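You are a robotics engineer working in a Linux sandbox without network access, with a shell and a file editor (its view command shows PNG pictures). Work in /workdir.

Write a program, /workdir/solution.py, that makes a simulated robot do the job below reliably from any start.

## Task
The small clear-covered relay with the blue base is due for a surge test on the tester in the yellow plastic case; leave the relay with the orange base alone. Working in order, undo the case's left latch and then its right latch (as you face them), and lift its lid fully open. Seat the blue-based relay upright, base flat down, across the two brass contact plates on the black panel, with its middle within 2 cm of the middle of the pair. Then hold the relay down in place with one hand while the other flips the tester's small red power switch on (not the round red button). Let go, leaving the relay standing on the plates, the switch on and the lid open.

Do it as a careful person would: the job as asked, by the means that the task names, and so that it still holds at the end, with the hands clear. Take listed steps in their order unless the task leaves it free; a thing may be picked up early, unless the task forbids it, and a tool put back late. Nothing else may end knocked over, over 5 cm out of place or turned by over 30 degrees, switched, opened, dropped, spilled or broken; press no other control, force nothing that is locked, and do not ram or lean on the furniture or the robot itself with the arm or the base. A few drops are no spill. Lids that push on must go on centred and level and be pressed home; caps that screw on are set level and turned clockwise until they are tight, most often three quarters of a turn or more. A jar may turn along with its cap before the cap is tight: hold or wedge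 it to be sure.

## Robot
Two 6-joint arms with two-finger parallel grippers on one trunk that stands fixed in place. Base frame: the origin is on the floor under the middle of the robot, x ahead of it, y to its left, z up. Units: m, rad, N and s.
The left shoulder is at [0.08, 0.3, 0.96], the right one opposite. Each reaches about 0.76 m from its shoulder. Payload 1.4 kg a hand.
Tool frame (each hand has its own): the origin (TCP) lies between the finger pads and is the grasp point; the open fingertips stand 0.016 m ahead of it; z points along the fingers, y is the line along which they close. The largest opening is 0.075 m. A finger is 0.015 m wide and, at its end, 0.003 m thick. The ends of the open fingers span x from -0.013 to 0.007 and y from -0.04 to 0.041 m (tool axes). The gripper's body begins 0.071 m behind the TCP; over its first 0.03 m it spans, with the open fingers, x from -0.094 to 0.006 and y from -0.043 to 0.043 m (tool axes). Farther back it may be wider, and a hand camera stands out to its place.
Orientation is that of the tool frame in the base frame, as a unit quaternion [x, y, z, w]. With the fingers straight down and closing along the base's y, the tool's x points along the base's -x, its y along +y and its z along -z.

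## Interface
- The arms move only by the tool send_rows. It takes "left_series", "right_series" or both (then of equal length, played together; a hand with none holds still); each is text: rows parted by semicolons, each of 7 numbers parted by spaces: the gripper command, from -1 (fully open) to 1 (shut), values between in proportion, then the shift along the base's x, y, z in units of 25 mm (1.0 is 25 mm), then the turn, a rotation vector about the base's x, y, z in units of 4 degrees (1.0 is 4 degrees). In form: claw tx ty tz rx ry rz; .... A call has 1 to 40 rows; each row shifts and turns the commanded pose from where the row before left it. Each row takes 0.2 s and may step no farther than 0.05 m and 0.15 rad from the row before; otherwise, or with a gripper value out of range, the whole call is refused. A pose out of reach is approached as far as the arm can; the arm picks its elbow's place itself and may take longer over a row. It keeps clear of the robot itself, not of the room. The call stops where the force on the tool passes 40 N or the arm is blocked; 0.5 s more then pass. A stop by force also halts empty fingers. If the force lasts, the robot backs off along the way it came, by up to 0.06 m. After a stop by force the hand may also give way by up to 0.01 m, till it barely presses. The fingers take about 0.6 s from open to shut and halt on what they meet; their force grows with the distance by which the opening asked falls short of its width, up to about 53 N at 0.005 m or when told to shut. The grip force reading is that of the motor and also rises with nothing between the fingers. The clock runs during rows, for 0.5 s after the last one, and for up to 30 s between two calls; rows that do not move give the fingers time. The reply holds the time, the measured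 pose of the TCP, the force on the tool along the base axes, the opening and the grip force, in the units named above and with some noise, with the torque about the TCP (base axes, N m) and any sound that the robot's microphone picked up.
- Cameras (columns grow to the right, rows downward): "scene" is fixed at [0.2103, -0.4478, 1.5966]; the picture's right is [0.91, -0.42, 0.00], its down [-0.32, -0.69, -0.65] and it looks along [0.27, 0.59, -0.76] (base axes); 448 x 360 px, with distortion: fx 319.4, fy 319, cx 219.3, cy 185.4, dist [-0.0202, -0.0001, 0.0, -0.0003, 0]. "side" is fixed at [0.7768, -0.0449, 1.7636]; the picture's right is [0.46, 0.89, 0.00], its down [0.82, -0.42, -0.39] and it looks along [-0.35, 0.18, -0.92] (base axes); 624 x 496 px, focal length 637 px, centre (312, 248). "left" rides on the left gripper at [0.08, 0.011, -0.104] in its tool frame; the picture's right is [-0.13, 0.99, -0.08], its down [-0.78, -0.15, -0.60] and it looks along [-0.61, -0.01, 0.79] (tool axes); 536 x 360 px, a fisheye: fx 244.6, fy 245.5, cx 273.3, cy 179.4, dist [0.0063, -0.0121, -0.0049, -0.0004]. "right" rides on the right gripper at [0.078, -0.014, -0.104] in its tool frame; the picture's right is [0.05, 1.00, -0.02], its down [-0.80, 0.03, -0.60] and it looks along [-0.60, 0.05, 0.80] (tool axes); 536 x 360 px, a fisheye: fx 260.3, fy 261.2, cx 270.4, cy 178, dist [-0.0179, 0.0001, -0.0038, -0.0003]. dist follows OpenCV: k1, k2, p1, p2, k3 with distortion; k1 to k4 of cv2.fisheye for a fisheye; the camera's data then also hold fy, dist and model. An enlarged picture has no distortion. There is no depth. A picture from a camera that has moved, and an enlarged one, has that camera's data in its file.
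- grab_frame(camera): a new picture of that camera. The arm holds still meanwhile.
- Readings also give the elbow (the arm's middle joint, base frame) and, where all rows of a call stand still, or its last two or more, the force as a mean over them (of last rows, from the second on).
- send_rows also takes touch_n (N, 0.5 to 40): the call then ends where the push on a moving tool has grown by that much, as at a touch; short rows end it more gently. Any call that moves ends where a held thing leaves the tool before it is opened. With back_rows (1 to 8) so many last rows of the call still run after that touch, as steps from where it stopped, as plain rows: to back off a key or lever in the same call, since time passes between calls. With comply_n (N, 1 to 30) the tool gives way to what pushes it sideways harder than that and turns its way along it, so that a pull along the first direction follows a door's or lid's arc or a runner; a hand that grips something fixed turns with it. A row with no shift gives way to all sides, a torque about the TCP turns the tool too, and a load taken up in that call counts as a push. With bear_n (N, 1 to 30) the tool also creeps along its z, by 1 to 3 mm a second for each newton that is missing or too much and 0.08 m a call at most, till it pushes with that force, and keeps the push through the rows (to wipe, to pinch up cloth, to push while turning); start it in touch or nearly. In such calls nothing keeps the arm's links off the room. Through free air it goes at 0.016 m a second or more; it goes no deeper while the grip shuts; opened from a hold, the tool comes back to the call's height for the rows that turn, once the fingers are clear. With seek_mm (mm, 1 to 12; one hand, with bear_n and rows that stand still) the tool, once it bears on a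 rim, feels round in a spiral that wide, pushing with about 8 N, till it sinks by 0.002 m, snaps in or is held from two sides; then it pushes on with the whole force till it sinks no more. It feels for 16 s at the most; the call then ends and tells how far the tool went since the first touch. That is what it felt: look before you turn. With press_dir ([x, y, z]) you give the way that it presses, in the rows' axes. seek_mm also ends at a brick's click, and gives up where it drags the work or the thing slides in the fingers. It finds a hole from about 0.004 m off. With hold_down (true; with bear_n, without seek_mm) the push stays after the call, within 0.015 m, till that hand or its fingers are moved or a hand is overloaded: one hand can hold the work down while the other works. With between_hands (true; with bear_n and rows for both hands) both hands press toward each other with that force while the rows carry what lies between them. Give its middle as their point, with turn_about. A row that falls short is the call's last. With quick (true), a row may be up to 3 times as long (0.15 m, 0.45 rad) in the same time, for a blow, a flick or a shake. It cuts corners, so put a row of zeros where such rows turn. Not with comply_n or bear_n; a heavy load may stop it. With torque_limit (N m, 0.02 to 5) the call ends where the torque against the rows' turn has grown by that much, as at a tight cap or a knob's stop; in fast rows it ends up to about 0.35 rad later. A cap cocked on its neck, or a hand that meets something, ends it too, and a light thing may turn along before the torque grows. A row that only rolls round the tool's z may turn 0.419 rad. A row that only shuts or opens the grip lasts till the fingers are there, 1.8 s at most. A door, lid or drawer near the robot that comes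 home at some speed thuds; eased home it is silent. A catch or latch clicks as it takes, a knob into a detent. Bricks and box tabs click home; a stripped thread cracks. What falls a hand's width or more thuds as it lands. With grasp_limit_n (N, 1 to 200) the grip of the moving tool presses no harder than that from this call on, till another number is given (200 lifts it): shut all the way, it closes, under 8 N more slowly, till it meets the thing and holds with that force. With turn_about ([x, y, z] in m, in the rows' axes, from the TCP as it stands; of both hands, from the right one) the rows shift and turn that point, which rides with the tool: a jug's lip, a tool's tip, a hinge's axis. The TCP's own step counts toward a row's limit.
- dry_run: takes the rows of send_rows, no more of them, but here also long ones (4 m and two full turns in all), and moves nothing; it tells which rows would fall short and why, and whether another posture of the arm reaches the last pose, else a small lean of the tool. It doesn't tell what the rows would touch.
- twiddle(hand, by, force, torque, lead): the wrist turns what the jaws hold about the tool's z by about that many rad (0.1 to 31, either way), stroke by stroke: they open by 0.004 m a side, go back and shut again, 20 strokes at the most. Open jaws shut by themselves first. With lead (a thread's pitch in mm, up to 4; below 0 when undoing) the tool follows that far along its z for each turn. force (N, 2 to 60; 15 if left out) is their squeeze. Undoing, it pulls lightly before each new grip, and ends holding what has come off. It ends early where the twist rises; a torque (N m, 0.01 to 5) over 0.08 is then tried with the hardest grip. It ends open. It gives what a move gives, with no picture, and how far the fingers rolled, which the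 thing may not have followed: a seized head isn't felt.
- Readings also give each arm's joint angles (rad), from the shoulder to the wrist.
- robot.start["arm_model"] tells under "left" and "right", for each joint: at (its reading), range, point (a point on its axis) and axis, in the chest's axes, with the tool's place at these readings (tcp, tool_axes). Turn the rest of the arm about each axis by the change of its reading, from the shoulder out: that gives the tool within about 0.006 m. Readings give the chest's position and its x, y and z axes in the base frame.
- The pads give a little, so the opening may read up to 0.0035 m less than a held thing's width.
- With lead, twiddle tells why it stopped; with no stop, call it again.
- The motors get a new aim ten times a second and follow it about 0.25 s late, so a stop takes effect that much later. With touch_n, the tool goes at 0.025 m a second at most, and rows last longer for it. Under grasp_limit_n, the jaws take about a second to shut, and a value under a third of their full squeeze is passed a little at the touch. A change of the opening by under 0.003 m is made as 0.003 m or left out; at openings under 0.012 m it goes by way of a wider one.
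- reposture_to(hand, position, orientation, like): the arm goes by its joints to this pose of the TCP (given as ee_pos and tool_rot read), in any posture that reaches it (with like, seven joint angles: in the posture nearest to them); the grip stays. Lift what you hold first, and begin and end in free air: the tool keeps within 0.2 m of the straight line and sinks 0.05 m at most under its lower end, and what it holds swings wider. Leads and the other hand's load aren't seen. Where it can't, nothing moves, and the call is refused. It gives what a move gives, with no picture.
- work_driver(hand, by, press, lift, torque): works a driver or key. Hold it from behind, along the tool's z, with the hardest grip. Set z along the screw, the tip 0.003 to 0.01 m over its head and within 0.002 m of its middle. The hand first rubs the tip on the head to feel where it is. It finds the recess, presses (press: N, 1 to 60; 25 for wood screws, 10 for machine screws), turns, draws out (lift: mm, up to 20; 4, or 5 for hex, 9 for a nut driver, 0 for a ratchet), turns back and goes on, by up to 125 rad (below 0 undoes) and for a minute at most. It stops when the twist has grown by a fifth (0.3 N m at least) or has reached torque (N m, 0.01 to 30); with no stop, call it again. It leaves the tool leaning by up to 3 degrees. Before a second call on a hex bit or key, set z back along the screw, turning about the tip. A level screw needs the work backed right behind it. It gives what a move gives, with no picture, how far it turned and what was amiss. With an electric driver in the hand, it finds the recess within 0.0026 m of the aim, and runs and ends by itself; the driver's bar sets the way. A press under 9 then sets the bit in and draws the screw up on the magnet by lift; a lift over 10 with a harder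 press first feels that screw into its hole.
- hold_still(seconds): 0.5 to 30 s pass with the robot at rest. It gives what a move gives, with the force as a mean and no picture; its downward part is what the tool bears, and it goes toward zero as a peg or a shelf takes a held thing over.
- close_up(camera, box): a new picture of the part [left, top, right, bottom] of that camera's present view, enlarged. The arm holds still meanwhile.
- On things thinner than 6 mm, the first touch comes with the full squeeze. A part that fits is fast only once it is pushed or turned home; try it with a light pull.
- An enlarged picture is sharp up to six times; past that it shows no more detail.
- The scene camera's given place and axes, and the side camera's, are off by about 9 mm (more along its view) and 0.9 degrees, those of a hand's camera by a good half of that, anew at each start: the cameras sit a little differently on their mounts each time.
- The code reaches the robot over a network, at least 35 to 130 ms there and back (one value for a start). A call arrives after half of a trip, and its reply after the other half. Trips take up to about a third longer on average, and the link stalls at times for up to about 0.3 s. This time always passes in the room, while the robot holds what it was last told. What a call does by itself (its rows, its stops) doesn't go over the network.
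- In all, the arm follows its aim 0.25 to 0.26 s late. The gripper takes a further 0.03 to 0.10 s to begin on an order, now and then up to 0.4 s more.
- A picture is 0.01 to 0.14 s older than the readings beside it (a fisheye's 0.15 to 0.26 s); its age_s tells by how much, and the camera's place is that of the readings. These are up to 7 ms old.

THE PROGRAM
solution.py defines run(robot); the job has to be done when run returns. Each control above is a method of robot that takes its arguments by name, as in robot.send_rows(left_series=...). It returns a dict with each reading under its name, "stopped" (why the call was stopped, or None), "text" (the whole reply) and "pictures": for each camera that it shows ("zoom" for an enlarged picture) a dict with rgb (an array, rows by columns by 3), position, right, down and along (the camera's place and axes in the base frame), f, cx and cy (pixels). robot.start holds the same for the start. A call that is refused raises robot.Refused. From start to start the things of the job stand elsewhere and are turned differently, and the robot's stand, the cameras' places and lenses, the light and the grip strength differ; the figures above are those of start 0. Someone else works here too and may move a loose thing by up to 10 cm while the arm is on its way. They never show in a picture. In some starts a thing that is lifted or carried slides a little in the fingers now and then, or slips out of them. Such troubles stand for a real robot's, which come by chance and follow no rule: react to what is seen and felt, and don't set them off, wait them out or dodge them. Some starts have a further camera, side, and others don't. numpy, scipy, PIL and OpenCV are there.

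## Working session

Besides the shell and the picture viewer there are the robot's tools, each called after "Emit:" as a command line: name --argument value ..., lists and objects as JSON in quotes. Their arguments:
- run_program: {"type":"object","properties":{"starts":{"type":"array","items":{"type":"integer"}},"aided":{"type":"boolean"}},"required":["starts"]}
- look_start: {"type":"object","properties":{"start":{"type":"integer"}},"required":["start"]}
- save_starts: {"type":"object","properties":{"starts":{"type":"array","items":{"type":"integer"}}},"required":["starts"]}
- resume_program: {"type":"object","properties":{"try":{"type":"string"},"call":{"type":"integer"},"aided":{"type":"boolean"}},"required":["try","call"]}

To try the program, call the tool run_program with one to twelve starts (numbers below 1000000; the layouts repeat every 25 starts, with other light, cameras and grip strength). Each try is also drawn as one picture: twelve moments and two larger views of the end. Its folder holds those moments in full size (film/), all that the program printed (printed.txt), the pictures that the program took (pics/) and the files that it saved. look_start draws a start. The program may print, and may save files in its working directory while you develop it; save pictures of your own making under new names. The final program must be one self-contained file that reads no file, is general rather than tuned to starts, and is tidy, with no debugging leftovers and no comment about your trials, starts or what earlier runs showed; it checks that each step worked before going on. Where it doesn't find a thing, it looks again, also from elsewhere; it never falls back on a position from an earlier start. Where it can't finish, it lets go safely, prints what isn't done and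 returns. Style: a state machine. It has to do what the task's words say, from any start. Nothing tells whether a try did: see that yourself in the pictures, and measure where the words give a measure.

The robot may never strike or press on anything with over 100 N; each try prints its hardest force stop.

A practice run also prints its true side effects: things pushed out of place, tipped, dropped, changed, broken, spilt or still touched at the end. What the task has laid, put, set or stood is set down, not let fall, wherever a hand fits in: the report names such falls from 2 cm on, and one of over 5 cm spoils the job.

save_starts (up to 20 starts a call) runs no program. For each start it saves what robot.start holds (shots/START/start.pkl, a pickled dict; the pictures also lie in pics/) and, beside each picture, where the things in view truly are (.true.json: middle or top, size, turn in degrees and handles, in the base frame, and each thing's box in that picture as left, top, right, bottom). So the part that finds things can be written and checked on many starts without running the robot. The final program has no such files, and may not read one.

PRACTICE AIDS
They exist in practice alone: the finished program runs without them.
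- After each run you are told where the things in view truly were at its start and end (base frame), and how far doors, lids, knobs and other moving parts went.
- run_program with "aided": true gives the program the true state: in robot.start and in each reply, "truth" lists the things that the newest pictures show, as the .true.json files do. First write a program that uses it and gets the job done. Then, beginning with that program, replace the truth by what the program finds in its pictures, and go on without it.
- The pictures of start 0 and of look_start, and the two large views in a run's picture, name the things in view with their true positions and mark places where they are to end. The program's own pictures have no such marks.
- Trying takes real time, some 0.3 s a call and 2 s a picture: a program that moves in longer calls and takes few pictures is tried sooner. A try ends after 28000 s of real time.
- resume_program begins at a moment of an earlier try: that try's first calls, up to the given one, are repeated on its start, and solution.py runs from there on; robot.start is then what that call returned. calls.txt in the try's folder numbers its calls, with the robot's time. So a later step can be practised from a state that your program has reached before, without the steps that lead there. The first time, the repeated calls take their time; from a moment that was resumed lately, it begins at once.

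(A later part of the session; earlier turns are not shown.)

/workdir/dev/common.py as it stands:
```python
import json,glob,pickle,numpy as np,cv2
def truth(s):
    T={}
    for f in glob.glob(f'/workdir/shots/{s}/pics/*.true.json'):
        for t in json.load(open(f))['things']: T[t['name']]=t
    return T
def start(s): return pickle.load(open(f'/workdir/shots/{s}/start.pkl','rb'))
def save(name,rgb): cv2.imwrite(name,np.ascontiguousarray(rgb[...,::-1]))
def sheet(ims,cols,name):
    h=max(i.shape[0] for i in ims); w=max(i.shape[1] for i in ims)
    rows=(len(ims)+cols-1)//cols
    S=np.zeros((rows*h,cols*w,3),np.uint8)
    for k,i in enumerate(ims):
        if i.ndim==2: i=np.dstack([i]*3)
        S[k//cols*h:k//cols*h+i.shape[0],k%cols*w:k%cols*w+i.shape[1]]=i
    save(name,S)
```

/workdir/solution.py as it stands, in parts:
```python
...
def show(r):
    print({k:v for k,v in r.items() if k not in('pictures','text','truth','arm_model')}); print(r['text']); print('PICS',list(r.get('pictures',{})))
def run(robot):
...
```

Emit:
run_program --starts '[6,8]' --aided true

```text
start 6: the program ran to its end; ended at 33 s after 46 calls; force stops 0; side effects: none; picture: runs/003_start6/film.png
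truly, at the start (base frame, m): surge counter tester left latch middle [0.343, 0.481, 0.864], turned to 0.0 degrees (shut 0.0, open 168.0); surge counter tester right latch middle [0.541, 0.495, 0.864], turned to 0.0 degrees (shut 0.0, open 168.0); surge counter tester lid middle [0.434, 0.611, 0.89], turned to -0.0 degrees (shut 0.0, open 105.0); 24 volt relay middle [0.498, 0.283, 0.787], turned 41.0 degrees; surge counter tester middle [0.435, 0.589, 0.808], turned 4.0 degrees
truly, at the end (base frame, m): surge counter tester left latch middle [0.343, 0.481, 0.864], turned to 0.0 degrees (shut 0.0, open 168.0); surge counter tester right latch middle [0.541, 0.495, 0.864], turned to 0.0 degrees (shut 0.0, open 168.0); surge counter tester lid middle [0.434, 0.611, 0.89], turned to -0.0 degrees (shut 0.0, open 105.0); 24 volt relay middle [0.498, 0.283, 0.787], turned 41.0 degrees; surge counter tester middle [0.435, 0.589, 0.808], turned 4.0 degrees
truly, parts that move: surge counter tester left latch turns from 0 (shut) to 168 (open) degrees: 0 at the start, 0 to 0 on the way, 0 at the end; surge counter tester right latch turns from 0 (shut) to 168 (open) degrees: 0 at the start, 0 to 0 on the way, 0 at the end; surge counter tester lid turns from 0 (shut) to 105 (open) degrees: -0 at the start, -0 to -0 on the way, -0 at the end
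6, -1.079]
left_elbow: [0.1191, 0.41, 1.2019]
right_ee_pos: [0.3506, -0.2009, 1.0483]
right_tool_rot: [0.001, 0.926, -0.003, 0.378]
right_force: [2.3, 2.3, 1.8]
right_wrist_torque: [-0.02, -0.01, -0.01]
right_opening: 0.0749
right_gripper_force: 0.2
right_joint angles: [0.454, -0.34, 0.0, 1.974, 0.789, 1.888, 0.335]
right_elbow: [-0.001, -0.3301, 1.209]
chest position: [0.0, 0.0, 0.9601]
chest axes: [[1.0, 0.0, 0.0], [0.0, 1.0, 0.0], [0.0, 0.0, 1.0]]
PICS []
{'stopped': None, 't': 32.4, 'left_ee_pos': [0.1889, 0.6258, 0.8905], 'left_tool_rot': [-0.002, 1.0, 0.006, 0.001], 'left_force': [-0.3, 1.2, -0.2], 'left_mean force': [-0.13, -0.35, -0.23], 'left_wrist_torque': [0.0, 0.0, 0.04], 'left_opening': 0.0749, 'left_gripper_force': 0.0, 'left_joint angles': [-1.08, 0.407, 0.0, 1.691, 1.031, 1.576, -1.079], 'left_elbow': [0.1191, 0.41, 1.2019], 'right_ee_pos': [0.3506, -0.2006, 1.0482], 'right_tool_rot': [0.0, 0.926, -0.002, 0.378], 'right_force': [1.3, 0.7, 1.4], 'right_mean force': [1.9, 0.35, 1.03], 'right_wrist_torque': [0.0, 0.04, 0.03], 'right_opening': 0.0, 'right_gripper_force': 46.4, 'right_joint angles': [0.454, -0.342, 0.0, 1.974, 0.789, 1.885, 0.335], 'right_elbow': [-0.001, -0.3301, 1.209], "right joints allow a turn about the tool's z of": [1.745, -2.443], 'chest position': [0.0, 0.0, 0.9601], 'chest axes': [[1.0, 0.0, 0.0], [0.0, 1.0, 0.0], [0.0, 0.0, 1.0]]}
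t: 32.4
left_ee_pos: [0.1889, 0.6258, 0.8905]
left_tool_rot: [-0.002, 1.0, 0.006, 0.001]
left_force: [-0.3, 1.2, -0.2]
left_mean force: [-0.13, -0.35, -0.23]
left_wrist_torque: [0.0, 0.0, 0.04]
left_opening: 0.0749
left_gripper_force: 0.0
left_joint angles: [-1.08, 0.407, 0.0, 1.691, 1.031, 1.576, -1.079]
left_elbow: [0.1191, 0.41, 1.2019]
right_ee_pos: [0.3506, -0.2006, 1.0482]
right_tool_rot: [0.0, 0.926, -0.002, 0.378]
right_force: [1.3, 0.7, 1.4]
right_mean force: [1.9, 0.35, 1.03]
right_wrist_torque: [0.0, 0.04, 0.03]
right_opening: 0.0
right_gripper_force: 46.4
right_joint angles: [0.454, -0.342, 0.0, 1.974, 0.789, 1.885, 0.335]
right_elbow: [-0.001, -0.3301, 1.209]
right joints allow a turn about the tool's z of: [1.745, -2.443]
chest position: [0.0, 0.0, 0.9601]
chest axes: [[1.0, 0.0, 0.0], [0.0, 1.0, 0.0], [0.0, 0.0, 1.0]]
PICS []
{'position': array([ 0.2195, -0.2111,  1.0678]), 'right': array([-0.0797,  0.9914, -0.1037]), 'down': array([0.1952, 0.1175, 0.9737]), 'along': array([ 0.9775,  0.0574, -0.203 ]), 'f': 929.2, 'cx': 237.4, 'cy': 294.2, 'age_s': 0.21, 'rgb': (536, 536, 3)}

start 8: the program crashed; ended at 0 s after 1 calls; force stops 0; side effects: none; picture: runs/003_start8/film.png
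truly, at the start (base frame, m): surge counter tester left latch middle [0.445, 0.121, 0.853], turned to 0.0 degrees (shut 0.0, open 168.0); surge counter tester right latch middle [0.558, -0.042, 0.853], turned to 0.0 degrees (shut 0.0, open 168.0); surge counter tester lid middle [0.603, 0.11, 0.879], turned to -0.0 degrees (shut 0.0, open 105.0); 24 volt relay middle [0.4, -0.048, 0.776], turned -90.0 degrees; 110 volt relay middle [0.533, -0.198, 0.776], turned -132.0 degrees; deep black case left latch middle [0.576, -0.36, 0.968], turned to 0.0 degrees (shut 0.0, open 168.0); surge counter tester middle [0.585, 0.098, 0.797], turned -55.0 degrees; deep black case left handle middle [0.676, -0.193, 0.851], turned to -0.0 degrees (shut 0.0, open 90.0); deep black case middle [0.803, -0.399, 0.855], turned -58.0 degrees; flat black case right latch middle [0.142, 0.651, 0.871], turned to 0.0 degrees (shut 0.0, open 168.0); deep black case lid middle [0.803, -0.399, 1.015], turned to -0.0 degrees (shut 0.0, open 100.0)
truly, at the end (base frame, m): surge counter tester left latch middle [0.445, 0.121, 0.853], turned to 0.0 degrees (shut 0.0, open 168.0); surge counter tester right latch middle [0.558, -0.042, 0.853], turned to 0.0 degrees (shut 0.0, open 168.0); surge counter tester lid middle [0.603, 0.11, 0.879], turned to -0.0 degrees (shut 0.0, open 105.0); 24 volt relay middle [0.4, -0.048, 0.776], turned -90.0 degrees; 110 volt relay middle [0.533, -0.198, 0.776], turned -132.0 degrees; deep black case left latch middle [0.576, -0.36, 0.968], turned to 0.0 degrees (shut 0.0, open 168.0); surge counter tester middle [0.585, 0.098, 0.797], turned -55.0 degrees; deep black case left handle middle [0.676, -0.193, 0.851], turned to -0.0 degrees (shut 0.0, open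 90.0); deep black case middle [0.803, -0.399, 0.855], turned -58.0 degrees; flat black case right latch middle [0.142, 0.651, 0.871], turned to 0.0 degrees (shut 0.0, open 168.0); deep black case lid middle [0.803, -0.399, 1.015], turned to -0.0 degrees (shut 0.0, open 100.0)
truly, parts that move: surge counter tester left latch turns from 0 (shut) to 168 (open) degrees: 0 at the start, 0 to 0 on the way, 0 at the end; surge counter tester right latch turns from 0 (shut) to 168 (open) degrees: 0 at the start, 0 to 0 on the way, 0 at the end; surge counter tester lid turns from 0 (shut) to 105 (open) degrees: -0 at the start, -0 to -0 on the way, -0 at the end; deep black case left latch turns from 0 (shut) to 168 (open) degrees: 0 at the start, 0 to 0 on the way, 0 at the end; deep black case left handle turns from 0 (shut) to 90 (open) degrees: -0 at the start, -0 to -0 on the way, -0 at the end; flat black case right latch turns from 0 (shut) to 168 (open) degrees: 0 at the start, 0 to 0 on the way, 0 at the end; deep black case lid turns from 0 (shut) to 100 (open) degrees: -0 at the start, -0 to -0 on the way, -0 at the end
['Refused', '__class__', '__copy__', '__deepcopy__', '__delattr__', '__dict__', '__dir__', '__doc__', '__eq__', '__firstlineno__', '__format__', '__ge__', '__getattr__', '__getattribute__', '__getstate__', '__gt__', '__hash__', '__init__', '__init_subclass__', '__le__', '__lt__', '__module__', '__ne__', '__new__', '__reduce__', '__reduce_ex__', '__repr__', '__setattr__', '__sizeof__', '__static_attributes__', '__str__', '__subclasshook__', '__weakref__', '_answer', '_n', 'start']
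dict_keys(['surge counter tester left latch', 'surge counter tester right latch', 'surge counter tester lid', '24 volt relay', '110 volt relay', 'deep black case left latch', 'surge counter tester', 'deep black case left handle', 'deep black case', 'flat black case right latch', 'deep black case lid'])
Traceback (most recent call last):
  File "solution.py", line 16, in run
    r=robot.close_up(camera=cam,box=[int(c[0]-h),int(c[1]-h),int(c[0]+h),int(c[1]+h)])
Refused: 386 is not a number from 0 to 360
```

```bash
cd /workdir; ls -R runs/003_start6; cat runs/003_start6/calls.txt | cut -c1-200 | head -20; grep -v -E '^(left_|right_|chest|t:)' runs/003_start6/printed.txt | cut -c1-1100
```

```text
runs/003_start6:
calls.txt
film
film.png
pics
printed.txt
solution.py

runs/003_start6/film:
00_0s.png
01_5s.png
02_5s.png
03_11s.png
04_16s.png
05_16s.png
06_22s.png
07_22s.png
08_27s.png
09_32s.png
10_32s.png
11_33s.png

runs/003_start6/pics:
000_left.json
000_left.png
000_right.json
000_right.png
000_scene.json
000_scene.png
000_side.json
000_side.png
001_zoom.json
001_zoom.png
002_zoom.json
002_zoom.png
003_zoom.json
003_zoom.png
004_zoom.json
004_zoom.png
005_zoom.json
005_zoom.png
006_zoom.json
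006_zoom.png
007_zoom.json
007_zoom.png
008_zoom.json
008_zoom.png
044_right.json
044_right.png
047_right.json
047_right.png
050_right.json
050_right.png
051_zoom.json
051_zoom.png
052_side.json
052_side.png
1 0.1 s close_up
2 0.3 s close_up
3 0.5 s close_up
4 0.7 s close_up
5 0.8 s close_up
6 1.0 s close_up
7 1.1 s close_up
8 1.3 s close_up
9 2.8 s send_rows
10 3.6 s send_rows
11 4.5 s send_rows
12 5.4 s send_rows
13 6.3 s send_rows
14 7.2 s send_rows
15 8.0 s send_rows
16 9.0 s send_rows
17 9.9 s send_rows
18 10.7 s send_rows
19 11.6 s send_rows
20 12.4 s send_rows
['Refused', '__class__', '__copy__', '__deepcopy__', '__delattr__', '__dict__', '__dir__', '__doc__', '__eq__', '__firstlineno__', '__format__', '__ge__', '__getattr__', '__getattribute__', '__getstate__', '__gt__', '__hash__', '__init__', '__init_subclass__', '__le__', '__lt__', '__module__', '__ne__', '__new__', '__reduce__', '__reduce_ex__', '__repr__', '__setattr__', '__sizeof__', '__static_attributes__', '__str__', '__subclasshook__', '__weakref__', '_answer', '_n', 'start']
dict_keys(['surge counter tester left latch', 'surge counter tester right latch', 'surge counter tester lid', '24 volt relay', 'surge counter tester'])
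scene surge counter tester [267.42439174 200.99642052] 84.26448352870675 {'position': array([ 0.4382, -0.5571,  1.586 ]), 'right': array([0.9957, 0.0931, 0.    ]), 'down': array([ 0.0488, -0.522 , -0.8516]), 'along': array([-0.0793,  0.8479, -0.5243]), 'f': 986.2, 'cx': 150.7, 'cy': 134.0, 'age_s': 0.018, 'rgb': (358, 448, 3)}
scene surge counter tester left latch [233.08450333 204.49088163] 25.773836788616002 {'position': array([ 0.4382, -0.5571,  1.586 ]), 'right': array([0.9957, 0.0931, 0.    ]), 'down': array([ 0.0488, -0.522 , -0.8516]), 'along': array([-0.0793,  0.8479, -0.5243]), 'f': 3210.2, 'cx': 223.3, 'cy': 8.6, 'age_s': 0.018, 'rgb': (358, 448, 3)}
scene surge counter tester right latch [306.48030424 205.43805054] 25.530740322528555 {'position': array([ 0.4382, -0.5571,  1.586 ]), 'right': array([0.9957, 0.0931, 0.    ]), 'down': array([ 0.0488, -0.522 , -0.8516]), 'along': array([-0.0793,  0.8479, -0.5243]), 'f': 3268.3, 'cx': -291.6, 'cy': 2.2, 'age_s': 0.022, 'rgb': (358, 448, 3)}
scene 24 volt relay [289.49603051 280.76865098] 28.152569626218806 {'position': array([ 0.4382, -0.5571,  1.586 ]), 'right': array([0.9957, 0.0931, 0.    ]), 'down': array([ 0.0488, -0.522 , -0.8516]), 'along': array([-0.0793,  0.8479, -0.5243]), 'f': 2970.3, 'cx': -136.7, 'cy': -464.0, 'age_s': 0.015, 'rgb': (358, 448, 3)}
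side surge counter tester [194.73893044 271.25552985] 102.85444398713159 {'position': array([0.1824, 0.3781, 1.9534]), 'right': array([-0.2997, -0.954 ,  0.    ]), 'down': array([-0.9347,  0.2937, -0.2   ]), 'along': array([ 0.1908, -0.06  , -0.9798]), 'f': 1180.5, 'cx': 596.1, 'cy': 192.6, 'age_s': 0.031, 'rgb': (496, 624, 3)}
side surge counter tester left latch [246.30481516 292.00183922] 31.032443058724773 {'position': array([0.1824, 0.3781, 1.9534]), 'right': array([-0.2997, -0.954 ,  0.    ]), 'down': array([-0.9347,  0.2937, -0.2   ]), 'along': array([ 0.1908, -0.06  , -0.9798]), 'f': 3860.1, 'cx': 831.6, 'cy': -94.5, 'age_s': 0.015, 'rgb': (496, 624, 3)}
side surge counter tester right latch [216.87848761 211.96163977] 29.770693945799977 {'position': array([0.1824, 0.3781, 1.9534]), 'right': array([-0.2997, -0.954 ,  0.    ]), 'down': array([-0.9347,  0.2937, -0.2   ]), 'along': array([ 0.1908, -0.06  , -0.9798]), 'f': 4121.8, 'cx': 1114.8, 'cy': 554.8, 'age_s': 0.042, 'rgb': (496, 624, 3)}
side 24 volt relay [310.43433196 211.63916565] 28.315803121097755 {'position': array([0.1824, 0.3781, 1.9534]), 'right': array([-0.2997, -0.954 ,  0.    ]), 'down': array([-0.9347,  0.2937, -0.2   ]), 'along': array([ 0.1908, -0.06  , -0.9798]), 'f': 4342.6, 'cx': 329.7, 'cy': 575.7, 'age_s': 0.045, 'rgb': (496, 624, 3)}
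{'stopped': None, '8.86 times; it has an f, cx and cy of its own': ''}
8.86 times; it has an f, cx and cy of its own
PICS ['zoom']
{'stopped': None, 't': 2.8, 'left_ee_pos': [0.1888, 0.6258, 0.8905], 'left_tool_rot': [-0.002, 1.0, 0.006, 0.001], 'left_force': [-0.1, -0.3, 0.7], 'left_wrist_torque': [-0.01, -0.02, -0.02], 'left_opening': 0.0749, 'left_gripper_force': 0.0, 'left_joint angles': [-1.082, 0.407, 0.0, 1.691, 1.031, 1.576, -1.079], 'left_elbow': [0.1191, 0.41, 1.2019], 'right_ee_pos': [0.3979, -0.2999, 0.9808], 'right_tool_rot': [-0.005, 1.0, -0.003, 0.0], 'right_force': [-3.6, 0.0, -3.4], 'right_wrist_torque': [-0.02, -0.06, -0.01], 'right_opening': 0.0749, 'right_gripper_force': 0.0, 'right_joint angles': [0.003, 0.433, 0.0, 1.293, 1.415, 1.578, -0.005], 'right_elbow': [0.1911, -0.2991, 1.2], "right joints allow a turn about the tool's z of": [2.094, -2.094], 'chest position': [0.0, 0.0, 0.9601], 'chest axes': [[1.0, 0.0, 0.0], [0.0, 1.0, 0.0], [0.0, 0.0, 1.0]]}
right joints allow a turn about the tool's z of: [2.094, -2.094]
PICS []
3.6 [0.3981, -0.2995, 0.9808] [-0.006, 1.0, -0.003, 0.0] [-1.9, -0.4, -2.7]
4.5 [0.3981, -0.2995, 0.9808] [-0.006, 1.0, -0.003, 0.0] [-1.8, 0.6, -2.7]
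5.4 [0.3981, -0.2995, 0.9808] [-0.006, 1.0, -0.003, 0.0] [-3.1, 0.2, -2.5]
6.3 [0.3981, -0.2995, 0.9808] [-0.006, 1.0, -0.003, 0.0] [-2.3, -0.4, -1.9]
7.2 [0.3986, -0.2995, 0.9844] [-0.005, 1.0, -0.003, 0.002] [-3.0, 0.3, -3.9]
8.0 [0.3978, -0.2996, 0.9865] [-0.005, 1.0, -0.003, 0.001] [-1.2, 0.1, -2.0]
9.0 [0.3982, -0.2996, 0.99] [-0.005, 1.0, -0.003, 0.003] [-2.4, 0.1, -2.1]
9.9 [0.3979, -0.2995, 0.9926] [-0.006, 1.0, -0.003, 0.003] [-1.7, 0.0, -2.8]
10.7 [0.3985, -0.2995, 0.9974] [-0.005, 1.0, -0.003, 0.005] [-4.3, 0.2, -2.2]
11.6 [0.3979, -0.3001, 1.0] [-0.005, 1.0, -0.003, 0.005] [-7.5, 1.1, -3.7]
12.4 [0.3992, -0.2995, 0.9999] [-0.005, 1.0, -0.003, 0.008] [2.0, -0.1, 1.8]
13.3 [0.3987, -0.2992, 0.9969] [-0.006, 1.0, -0.004, 0.006] [5.2, 0.5, 2.6]
14.2 [0.3988, -0.2993, 0.9936] [-0.006, 1.0, -0.003, 0.004] [2.9, 0.6, 1.2]
15.2 [0.3983, -0.2992, 0.9898] [-0.006, 1.0, -0.004, 0.003] [4.4, 0.3, 2.3]
16.0 [0.3982, -0.2993, 0.9871] [-0.006, 1.0, -0.004, 0.002] [4.9, -0.7, 2.0]
16.9 [0.3989, -0.2992, 0.9841] [-0.006, 1.0, -0.004, 0.002] [3.7, -0.9, 2.2]
17.8 [0.3986, -0.2981, 0.984] [-0.006, 1.0, -0.004, 0.002] [2.5, 0.0, 0.8]
18.9 [0.3985, -0.2959, 0.984] [-0.006, 1.0, -0.004, 0.002] [3.2, -1.1, 1.5]
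19.8 [0.3988, -0.2932, 0.9841] [-0.006, 1.0, -0.004, 0.002] [2.9, -0.7, 0.7]
20.7 [0.3986, -0.2915, 0.9839] [-0.006, 1.0, -0.004, 0.002] [2.8, -0.1, 1.3]
21.5 [0.3984, -0.2887, 0.984] [-0.006, 1.0, -0.004, 0.002] [-0.5, -1.9, -0.8]
22.4 [0.3982, -0.286, 0.9839] [-0.006, 1.0, -0.004, 0.002] [3.2, -0.2, 1.4]
23.3 [0.3986, -0.2869, 0.984] [-0.005, 1.0, -0.004, 0.002] [1.8, -0.2, 1.2]
24.1 [0.3983, -0.2882, 0.9839] [-0.004, 1.0, -0.003, 0.002] [1.2, 0.3, 1.1]
25.0 [0.3985, -0.2902, 0.9841] [-0.004, 1.0, -0.003, 0.002] [2.1, 0.4, 0.9]
25.9 [0.3984, -0.293, 0.9838] [-0.004, 1.0, -0.003, 0.002] [1.8, 0.1, 0.1]
26.7 [0.3987, -0.2955, 0.9839] [-0.004, 1.0, -0.003, 0.002] [0.7, 0.6, 0.7]
27.6 [0.3988, -0.2978, 0.9842] [-0.004, 1.0, -0.003, 0.003] [4.8, 0.4, 2.2]
{'stopped': None, 'right hand would fall short': 'row 1 (row 1: joint 4 at its end (1 is at the shoulder); short by 0.455 m and 0.0 rad; no clear posture reaches the last pose from here)'}
right hand would fall short: row 1 (row 1: joint 4 at its end (1 is at the shoulder); short by 0.455 m and 0.0 rad; no clear posture reaches the last pose from here)
PICS []
{'stopped': None, 'taken': ''}
taken
PICS ['right']
{'stopped': None, 't': 29.6, 'left_ee_pos': [0.1889, 0.6258, 0.8905], 'left_tool_rot': [-0.002, 1.0, 0.006, 0.001], 'left_force': [0.8, 0.4, 0.1], 'left_mean force': [-0.12, -0.28, -0.09], 'left_wrist_torque': [0.01, 0.0, -0.03], 'left_opening': 0.0749, 'left_gripper_force': 0.1, 'left_joint angles': [-1.08, 0.407, 0.0, 1.691, 1.031, 1.576, -1.079], 'left_elbow': [0.1191, 0.41, 1.2019], 'right_ee_pos': [0.3987, -0.2979, 0.9841], 'right_tool_rot': [-0.004, 1.0, -0.003, 0.002], 'right_force': [2.3, 0.5, 0.3], 'right_mean force': [2.07, 0.56, 0.69], 'right_wrist_torque': [-0.02, 0.02, -0.02], 'right_opening': 0.0749, 'right_gripper_force':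 0.0, 'right_joint angles': [0.009, 0.433, 0.0, 1.279, 1.426, 1.578, 0.0], 'right_elbow': [0.191, -0.2989, 1.2], 'chest position': [0.0, 0.0, 0.9601], 'chest axes': [[1.0, 0.0, 0.0], [0.0, 1.0, 0.0], [0.0, 0.0, 1.0]]}
PICS []
{'stopped': None, 't': 30.9, 'left_ee_pos': [0.1889, 0.6258, 0.8905], 'left_tool_rot': [-0.002, 1.0, 0.006, 0.001], 'left_force': [-0.1, 0.3, -0.4], 'left_wrist_torque': [0.01, -0.01, 0.01], 'left_opening': 0.0749, 'left_gripper_force': 0.0, 'left_joint angles': [-1.08, 0.407, 0.0, 1.691, 1.031, 1.576, -1.079], 'left_elbow': [0.1191, 0.41, 1.2019], 'right_ee_pos': [0.3506, -0.2009, 1.0483], 'right_tool_rot': [0.001, 0.926, -0.003, 0.378], 'right_force': [2.3, 2.3, 1.8], 'right_wrist_torque': [-0.02, -0.01, -0.01], 'right_opening': 0.0749, 'right_gripper_force': 0.2, 'right_joint angles': [0.454, -0.34, 0.0, 1.974, 0.789, 1.888, 0.335], 'right_elbow': [-0.001, -0.3301, 1.209], 'chest position': [0.0, 0.0, 0.9601], 'chest axes': [[1.0, 0.0, 0.0], [0.0, 1.0, 0.0], [0.0, 0.0, 1.0]]}
PICS []
{'stopped': None, 't': 32.4, 'left_ee_pos': [0.1889, 0.6258, 0.8905], 'left_tool_rot': [-0.002, 1.0, 0.006, 0.001], 'left_force': [-0.3, 1.2, -0.2], 'left_mean force': [-0.13, -0.35, -0.23], 'left_wrist_torque': [0.0, 0.0, 0.04], 'left_opening': 0.0749, 'left_gripper_force': 0.0, 'left_joint angles': [-1.08, 0.407, 0.0, 1.691, 1.031, 1.576, -1.079], 'left_elbow': [0.1191, 0.41, 1.2019], 'right_ee_pos': [0.3506, -0.2006, 1.0482], 'right_tool_rot': [0.0, 0.926, -0.002, 0.378], 'right_force': [1.3, 0.7, 1.4], 'right_mean force': [1.9, 0.35, 1.03], 'right_wrist_torque': [0.0, 0.04, 0.03], 'right_opening': 0.0, 'right_gripper_force': 46.4, 'right_joint angles': [0.454, -0.342, 0.0, 1.974, 0.789, 1.885, 0.335], 'right_elbow': [-0.001, -0.3301, 1.209], "right joints allow a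 turn about the tool's z of": [1.745, -2.443], 'chest position': [0.0, 0.0, 0.9601], 'chest axes': [[1.0, 0.0, 0.0], [0.0, 1.0, 0.0], [0.0, 0.0, 1.0]]}
right joints allow a turn about the tool's z of: [1.745, -2.443]
PICS []
{'position': array([ 0.2195, -0.2111,  1.0678]), 'right': array([-0.0797,  0.9914, -0.1037]), 'down': array([0.1952, 0.1175, 0.9737]), 'along': array([ 0.9775,  0.0574, -0.203 ]), 'f': 929.2, 'cx': 237.4, 'cy': 294.2, 'age_s': 0.21, 'rgb': (536, 536, 3)}
```

```bash
cd /workdir/dev; cat >> common.py <<'E'
def load(path):
    p=json.load(open(path[:-4]+'.json'))
    p={k:(np.array(v) if isinstance(v,list) else v) for k,v in p.items()}
    p['rgb']=cv2.imread(path)[...,::-1].copy(); return p
def lab(im,s):
    im=np.ascontiguousarray(im).copy(); cv2.putText(im,str(s),(5,20),0,0.6,(255,0,255),2); return im
E
cat > sh.py <<'E'
import sys
from common import *
cols=int(sys.argv[1]); sc=float(sys.argv[2])
sheet([lab(cv2.resize(cv2.imread(f)[...,::-1],None,fx=sc,fy=sc,interpolation=cv2.INTER_AREA if sc<1 else cv2.INTER_CUBIC),f.split('runs/')[-1].replace('/pics','').replace('start','s')[:-4]) for f in sys.argv[3:]],cols,'/workdir/dev/v/s.png')
E
python3 sh.py 3 1 ../runs/003_start6/pics/00[1-8]_zoom.png ../runs/003_start6/pics/050_right.png
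```

```text
(no output)
```

View /workdir/dev/v/s.png

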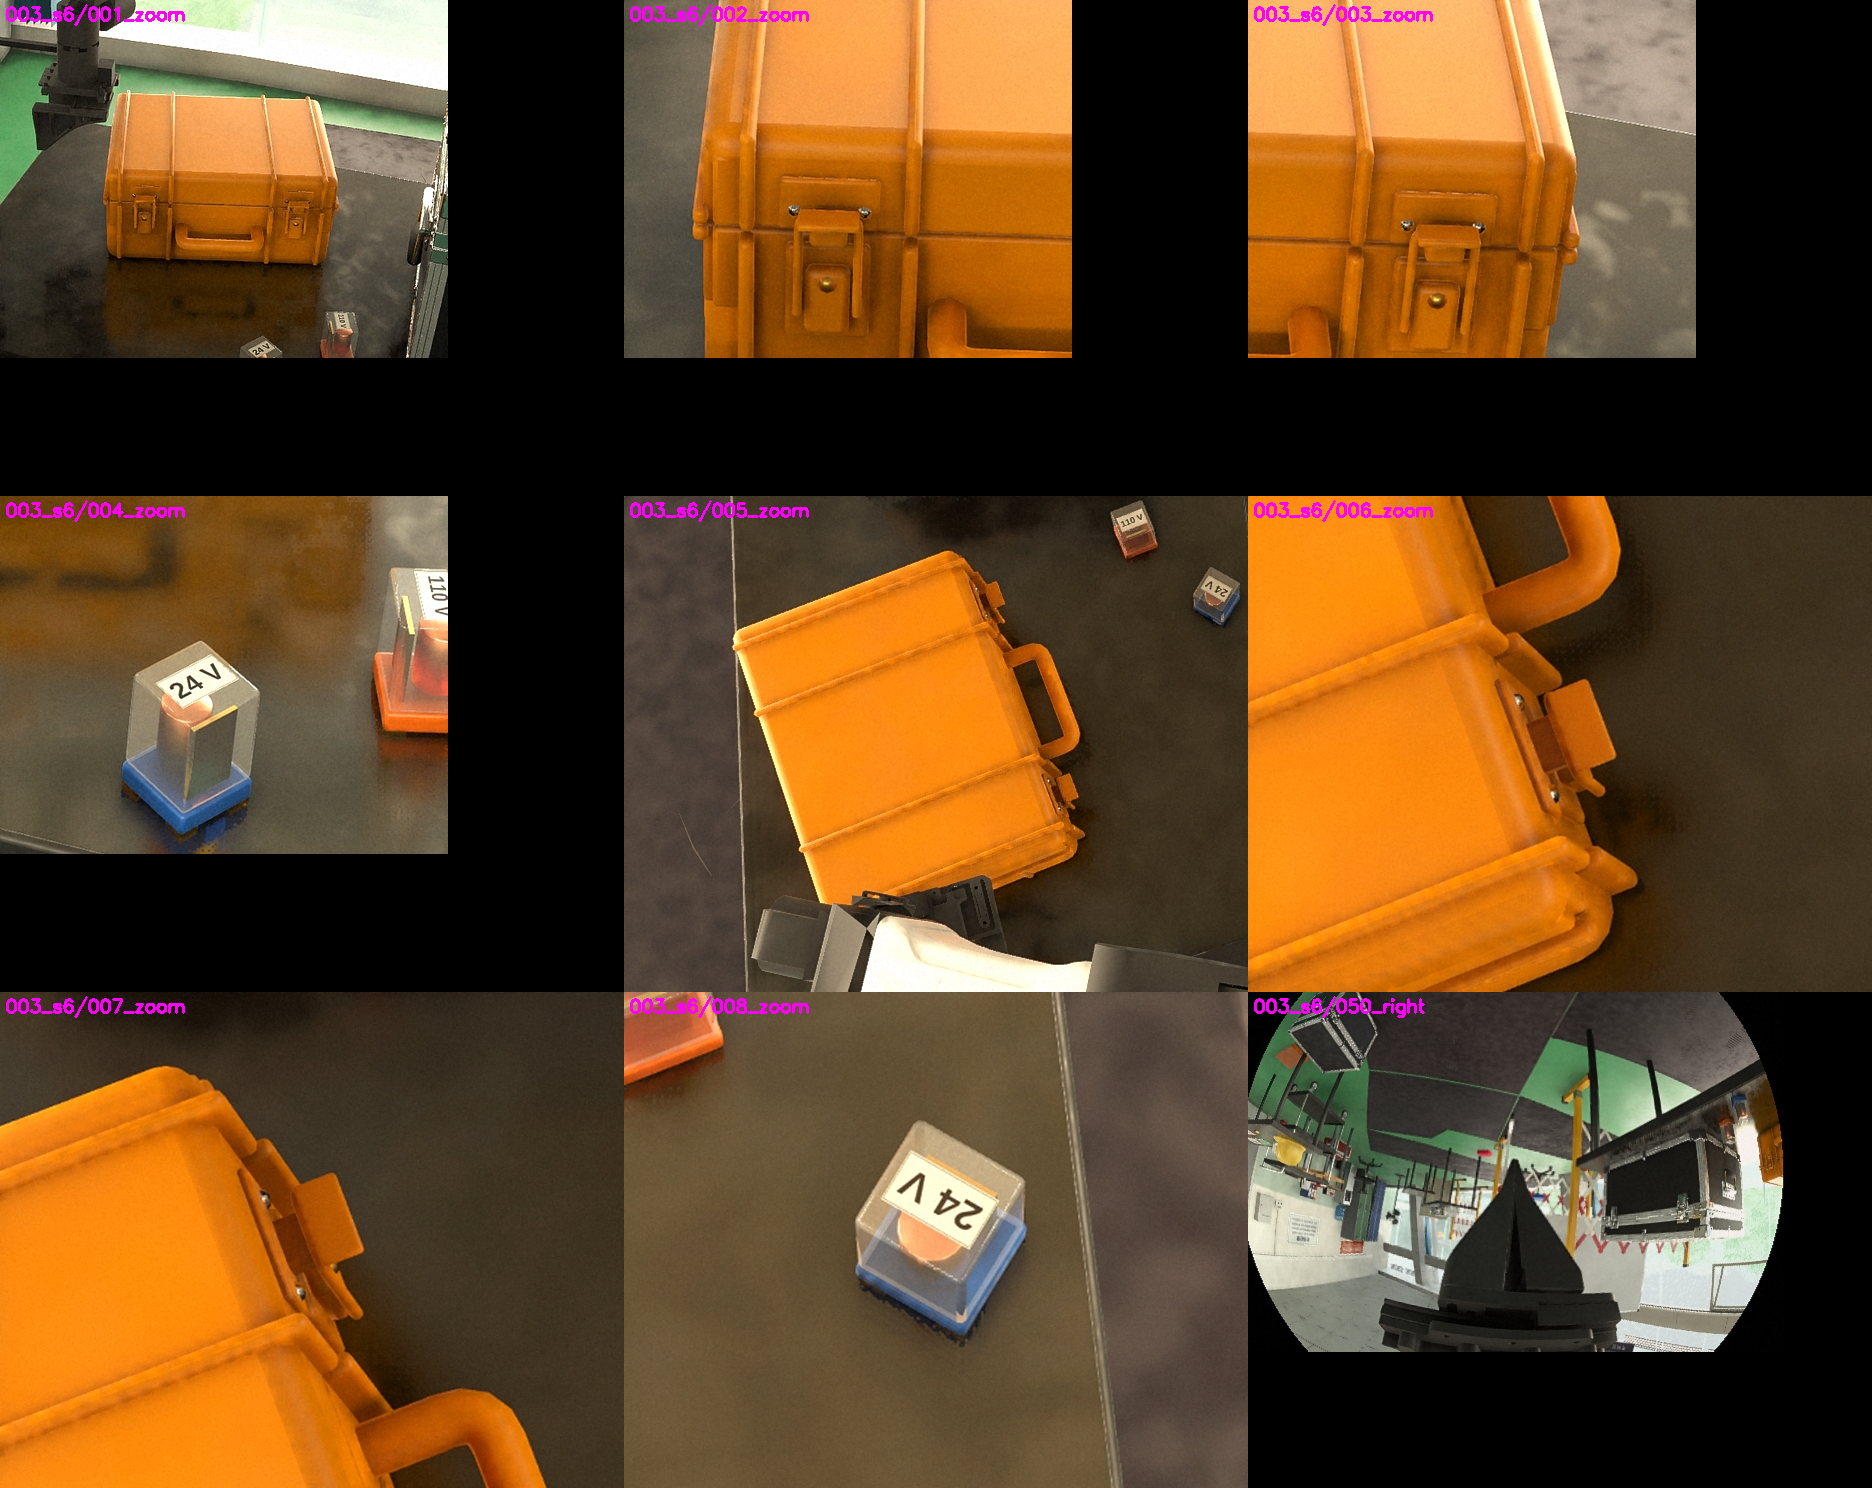

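```bash
cd /workdir/dev; cat > base.py <<'E'
import numpy as np, cv2, time, pickle
from scipy.spatial.transform import Rotation as Rot
UP=np.array([0,0,1.0])
def unit(v): v=np.asarray(v,float); return v/np.linalg.norm(v)
def rotm(v): return Rot.from_rotvec(v).as_matrix()
def rotv(R): return Rot.from_matrix(R).as_rotvec()
def tool_axes(heading,tilt,roll=0.0):
    return rotm(UP*heading)@rotm([0,np.pi-tilt,0])@rotm(UP*roll)
LO=np.array([-2.58,-1.536,0.035,-1.536,-1.536,-2.059]); HI=np.array([2.58,2.059,3.054,1.536,1.536,2.059])
L1,L2,BEND,L3=0.264,0.25224,0.24017,0.074
TOOL=np.array([0.044,0,0.1663])
def foot(side): return np.array([0.06,0.3 if side=='left' else -0.3,0.96])
def ik(side,p,R):
    w=p-R@TOOL-foot(side); a=np.arctan2(w[1],w[0])
    M=rotm(-UP*a)@R
    pitch=np.arctan2(M[0,2],M[2,2])%(2*np.pi); b=-np.arcsin(M[1,2]); c=np.arctan2(M[1,0],M[1,1])
    r=np.hypot(w[0],w[1])-0.02-L3*np.sin(pitch); h=w[2]-L3*np.cos(pitch)
    k=(r*r+h*h-L1*L1-L2*L2)/(2*L1*L2)
    if abs(k)>1: return None
    e=np.arccos(k); q2=np.arctan2(r,h)-np.arctan2(L2*np.sin(e),L1+L2*np.cos(e))
    return np.array([a,q2,e+BEND,pitch-q2-e-BEND,b,c])
def fk(side,q):
    A=rotm(UP*q[0]); d=lambda t:A@np.array([np.sin(t),0,np.cos(t)])
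    pitch=q[1]+q[2]+q[3]
    w=foot(side)+0.02*A[:,0]+L1*d(q[1])+L2*d(q[1]+q[2]-BEND)+L3*d(pitch)
    R=A@rotm([0,pitch,0])@rotm([q[4],0,0])@rotm(UP*q[5])
    return w+R@TOOL,R
def ok(q): return q is not None and (q>LO).all() and (q<HI).all()
def proj(p,P):
    d=np.asarray(P)-p['position']; x,y,z=d@p['right'],d@p['down'],d@p['along']
    if p.get('model')=='fisheye':
        r=np.hypot(x,y)+1e-12; t=np.arctan2(r,z); k=p['dist']; s=t*(1+k[0]*t**2+k[1]*t**4+k[2]*t**6+k[3]*t**8)/r
    elif p.get('model')=='radial':
        r2=(x*x+y*y)/z/z; k=p['dist']; s=(1+k[0]*r2+k[1]*r2*r2)/z
    else: s=1/z
    return np.stack([p['cx']+p['f']*x*s,p['cy']+p.get('fy',p['f'])*y*s],-1)
class Bot:
    def __init__(s,robot):
        s.robot=robot; s.r=robot.start; s.T={}; s.cams=dict(robot.start.get('pictures',{})); s.note(robot.start)
        if 'left_ee_pos' not in s.r: s.note(robot.hold_still(seconds=0.5))
        s.claw={h:(1 if s.r[h+'_gripper_force']>5 else 1-2*min(1,s.r[h+'_opening']/0.075)) for h in('left','right')}
    def note(s,r):
        if 'left_ee_pos' in r: s.r=r
        for t in r.get('truth',[]) or []: s.T[t['name'].replace('surge counter tester ','')]=t
        return r
    def pose(s,h): return np.array(s.r[h+'_ee_pos']),Rot.from_quat(s.r[h+'_tool_rot']).as_matrix()
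    def path(s,h,poses,opening=None,step=0.03,turn=0.12,rest=0,say=True,**kw):
        if opening is not None: s.claw[h]=1-2*opening/0.075
        p,R=s.pose(h); rows=[]
        for p2,R2 in poses:
            R2=R if R2 is None else R2
            if not ok(ik(h,p2,R2)): print('UNREACH',h,p2.round(3),ik(h,p2,R2))
            d=p2-p; w=rotv(R2@R.T); n=max(1,int(np.ceil(max(np.linalg.norm(d)/step,np.linalg.norm(w)/turn))))
            rows+=[np.r_[s.claw[h],d/n/0.025,np.degrees(w)/n/4]]*n; p,R=p2,R2
        rows+=[np.r_[s.claw[h],np.zeros(6)]]*rest
        for i in range(0,len(rows),40):
            r=s.note(s.robot.send_rows(**{h+'_series':';'.join(' '.join('%.4f'%v for v in x) for x in rows[i:i+40])},**kw))
            if r['stopped']: break
        if say: s.say(h,p)
        return r
    def say(s,h,p=None):
        r=s.r; extra={k:v for k,v in r.items() if not k.startswith(('left_','right_','chest')) and 'joints allow' not in k and k not in('t','text','pictures','truth','arm_model') and v is not None}
        print('#%d'%s.robot._n,h[0],r[h+'_ee_pos'],'err',None if p is None else ((np.array(r[h+'_ee_pos'])-p)*1000).round(1),'F',r.get(h+'_mean force',r[h+'_force']),'op',r[h+'_opening'],extra or '')
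    def go(s,h,p,R=None,**kw): return s.path(h,[(np.asarray(p,float),R)],**kw)
    def jgo(s,h,p,R,**kw):
        q0=ik(h,*s.pose(h)); q1=ik(h,np.asarray(p,float),R); n=int(np.abs(q1-q0).max()/0.1)+1
        return s.path(h,[fk(h,q0+(q1-q0)*k/n) for k in range(1,n+1)],step=0.045,turn=0.14,**kw)
    def grip(s,h,opening,**kw): return s.path(h,[],opening=opening,rest=2,**kw)
    def grab(s,cam):
        p=s.note(s.robot.grab_frame(camera=cam))['pictures'][cam]; s.cams[cam]=p; return p
    def zoom(s,cam,P,w):
        p=s.cams[cam] if cam in('scene','side') and cam in s.cams else s.grab(cam)
        c=proj(p,P); h=np.arctan(w/np.linalg.norm(P-p['position']))*p['f']; H,W=p['rgb'].shape[:2]
        box=[int(np.clip(v,0,m)) for v,m in zip([c[0]-h,c[1]-h,c[0]+h,c[1]+h],[W,H,W,H])]
        try: return s.note(s.robot.close_up(camera=cam,box=box))['pictures']['zoom']
        except s.robot.Refused as e: print('refused',e)
    def case(s):
        """origin on the table under the body's middle; x to the right as faced, y to the back"""
        a,b=np.array(s.T['left latch']['pivot']),np.array(s.T['right latch']['pivot']); hp=np.array(s.T['lid']['pivot'])
        y=hp-(a+b)/2; y[2]=0; x=unit(unit(b-a)+np.cross(unit(y),UP)); y=np.cross(UP,x)
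        return hp-0.113*y-0.1*UP,np.c_[x,y,UP]
    def state(s):
        s.grab('side'); print('   state',{k:v['now'] for k,v in s.T.items() if 'now' in v and 'black' not in k},s.T['surge counter tester']['centre'],s.T['surge counter tester']['yaw'])
E
python3 -c "
from common import *
from base import *
for s in (0,6,7):
  d=start(s)
  for h in('left','right'):
    m=d['arm_model'][h]; p=np.array(m['tcp'])+[0,0,0.96];R=np.array(m['tool_axes']).T
    q=ik(h,p,R); print(q.round(3),m['at'],(fk(h,q)[0]-p).round(4))
print(ik('right',np.array([0.3506, -0.2009, 1.0483]),Rot.from_quat([0.001, 0.926, -0.003, 0.378]).as_matrix()),[0.454, -0.34, 0.0, 1.974, 0.789, 1.888, 0.335])
"
cat > e1.py <<'E'
def run(robot):
    b=Bot(robot); log=[]
    cam=b.cams['side']
    P=np.array([0.5,0.12,1.15])
    v=unit(P-cam['position'])
    z=unit(np.cross(np.cross(v,[1,-0.45,0]),v))
    for name,R in (('y',np.c_[np.cross(v,z),v,z]),('x',np.c_[v,np.cross(z,v),z])):
        if name=='y': b.go('left',[0.36,0.3,1.05],tool_axes(0,0.6))
        b.jgo('left',P,R)
        for op in (0.075,0):
            b.grip('left',op)
            b.zoom('side',P-0.11*z,0.17); b.zoom('side',P-0.03*z,0.06); print(b.pose('left'))
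        b.grab('side'); b.grab('scene')
E
cat base.py e1.py > ../solution.py
```

```text
[-1.000e-03  4.630e-01  1.613e+00  1.086e+00  9.000e-03  5.000e-03] [0.00122, 0.46304, 0.0, 1.61321, 1.08629, 1.56224, -0.00506] [ 0.  0. -0.]
[ 0.006  0.467  1.63   1.043  0.007 -0.006] [0.00611, 0.46722, 0.0, 1.62979, 1.04283, 1.57813, -0.00611] [-0. -0.  0.]
[ 1.081  0.407  1.691  1.031 -0.005  1.078] [-1.08158, 0.40719, 0.0, 1.6914, 1.03132, 1.57586, -1.07826] [ 0.  0. -0.]
[ 0.005  0.464  1.629  1.039  0.007 -0.005] [0.00489, 0.46443, 0.0, 1.62926, 1.03865, 1.57778, -0.00541] [-0. -0. -0.]
[-0.003  0.466  1.628  1.046 -0.007  0.005] [0.00349, 0.466, 0.0, 1.62839, 1.04598, 1.5776, -0.00541] [0. 0. 0.]
[-1.028  0.105  2.106  0.933  0.012 -1.024] [-1.02782, 0.10542, 0.0, 2.10626, 0.9327, 1.58266, -1.02416] [-0.  0. -0.]
[ 0.45324613 -0.34096266  1.97369847  0.78896474  0.31740416  0.33508598] [0.454, -0.34, 0.0, 1.974, 0.789, 1.888, 0.335]
```

Emit:
run_program --starts '[22]' --aided true

```text
start 22: the program ran to its end; ended at 17 s after 19 calls; force stops 0; side effects: none; picture: runs/004_start22/film.png
truly, at the start (base frame, m): surge counter tester left latch middle [0.438, 0.161, 0.851], turned to 0.0 degrees (shut 0.0, open 168.0); surge counter tester right latch middle [0.51, -0.023, 0.851], turned to 0.0 degrees (shut 0.0, open 168.0); surge counter tester lid middle [0.589, 0.114, 0.876], turned to -0.0 degrees (shut 0.0, open 105.0); 24 volt relay middle [0.396, 0.018, 0.773], turned 81.0 degrees; 110 volt relay middle [0.513, -0.152, 0.773], turned -135.0 degrees; surge counter tester middle [0.568, 0.106, 0.794], turned -69.0 degrees; deep black case left handle middle [0.656, -0.152, 0.849], turned to -0.0 degrees (shut 0.0, open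 90.0)
truly, at the end (base frame, m): surge counter tester left latch middle [0.438, 0.161, 0.851], turned to 0.0 degrees (shut 0.0, open 168.0); surge counter tester right latch middle [0.51, -0.023, 0.851], turned to 0.0 degrees (shut 0.0, open 168.0); surge counter tester lid middle [0.589, 0.114, 0.876], turned to -0.0 degrees (shut 0.0, open 105.0); 24 volt relay middle [0.396, 0.018, 0.773], turned 81.0 degrees; 110 volt relay middle [0.513, -0.152, 0.773], turned -135.0 degrees; surge counter tester middle [0.568, 0.106, 0.794], turned -69.0 degrees; deep black case left handle middle [0.656, -0.152, 0.849], turned to -0.0 degrees (shut 0.0, open 90.0)
truly, parts that move: surge counter tester left latch turns from 0 (shut) to 168 (open) degrees: 0 at the start, 0 to 0 on the way, 0 at the end; surge counter tester right latch turns from 0 (shut) to 168 (open) degrees: 0 at the start, 0 to 0 on the way, 0 at the end; surge counter tester lid turns from 0 (shut) to 105 (open) degrees: -0 at the start, -0 to -0 on the way, -0 at the end; deep black case left handle turns from 0 (shut) to 90 (open) degrees: -0 at the start, -0 to -0 on the way, -0 at the end
#2 l [0.3604, 0.2996, 1.0487] err [ 0.4 -0.4 -1.3] F [0.1, 0.0, -1.6] op 0.075 
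#3 l [0.5, 0.1237, 1.1558] err [0.  3.7 5.8] F [3.2, -0.5, 2.9] op 0.075 
#4 l [0.5, 0.1236, 1.1554] err [ 0.  -0.1 -0.4] F [0.16, 0.48, 1.98] op 0.075 
(array([0.5   , 0.1236, 1.1554]), array([[-0.38170469, -0.26116494,  0.88661965],
       [-0.88750283, -0.1643513 , -0.43049665],
       [ 0.25814773, -0.95120004, -0.16905097]]))
#7 l [0.4996, 0.1231, 1.1554] err [-0.4 -0.5  0. ] F [-1.58, 0.83, 0.35] op 0.0 
(array([0.4996, 0.1231, 1.1554]), array([[-0.38378952, -0.26155501,  0.88560408],
       [-0.8864886 , -0.16415703, -0.4326551 ],
       [ 0.25854125, -0.95112641, -0.16886379]]))
#12 l [0.4997, 0.1191, 1.1465] err [-0.3 -0.9 -3.5] F [-5.6, 1.8, -4.4] op 0.0 
#13 l [0.4995, 0.1182, 1.147] err [-0.2 -0.9  0.5] F [-2.69, 1.81, -2.73] op 0.0744 
(array([0.4995, 0.1182, 1.147 ]), array([[-0.26275456,  0.38768331,  0.88355062],
       [-0.17185928,  0.88227871, -0.43823357],
       [-0.94943374, -0.26699424, -0.16519578]]))
#16 l [0.4996, 0.1186, 1.147] err [0.1 0.4 0. ] F [-2.3, 1.43, -1.77] op 0.0 
(array([0.4996, 0.1186, 1.147 ]), array([[-0.26223251,  0.38812148,  0.88351334],
       [-0.16918762,  0.88288119, -0.43805976],
       [-0.95005771, -0.26435303, -0.1658548 ]]))
```

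```bash
cd /workdir/dev; f=(../runs/004_start22/pics/*zoom.png); python3 sh.py 3 1 ${f[0]} ${f[2]} ${f[3]} ${f[4]} ${f[5]} ${f[7]}; for i in 0 2 3 4 5 7; do cat ${f[$i]%png}json; echo; done
```

```text
{"position": [0.6644, 0.2228, 1.7441], "right": [-0.5396, 0.8419, 0.0], "down": [0.7984, 0.5117, -0.3172], "along": [-0.267, -0.1712, -0.9484], "f": 948.3, "cx": 167.5, "cy": 330.1, "age_s": 0.035}
{"position": [0.6644, 0.2228, 1.7441], "right": [-0.5396, 0.8419, 0.0], "down": [0.7984, 0.5117, -0.3172], "along": [-0.267, -0.1712, -0.9484], "f": 948.3, "cx": 167.5, "cy": 330.1, "age_s": 0.039}
{"position": [0.6644, 0.2228, 1.7441], "right": [-0.5396, 0.8419, 0.0], "down": [0.7984, 0.5117, -0.3172], "along": [-0.267, -0.1712, -0.9484], "f": 2584.6, "cx": 200.2, "cy": 296.6, "age_s": 0.046}
{"position": [0.6644, 0.2228, 1.7441], "right": [-0.5396, 0.8419, 0.0], "down": [0.7984, 0.5117, -0.3172], "along": [-0.267, -0.1712, -0.9484], "f": 948.3, "cx": 167.5, "cy": 330.1, "age_s": 0.039}
{"position": [0.6644, 0.2228, 1.7441], "right": [-0.5396, 0.8419, 0.0], "down": [0.7984, 0.5117, -0.3172], "along": [-0.267, -0.1712, -0.9484], "f": 2584.6, "cx": 200.2, "cy": 296.6, "age_s": 0.035}
{"position": [0.6644, 0.2228, 1.7441], "right": [-0.5396, 0.8419, 0.0], "down": [0.7984, 0.5117, -0.3172], "along": [-0.267, -0.1712, -0.9484], "f": 2584.6, "cx": 200.2, "cy": 296.6, "age_s": 0.043}
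```

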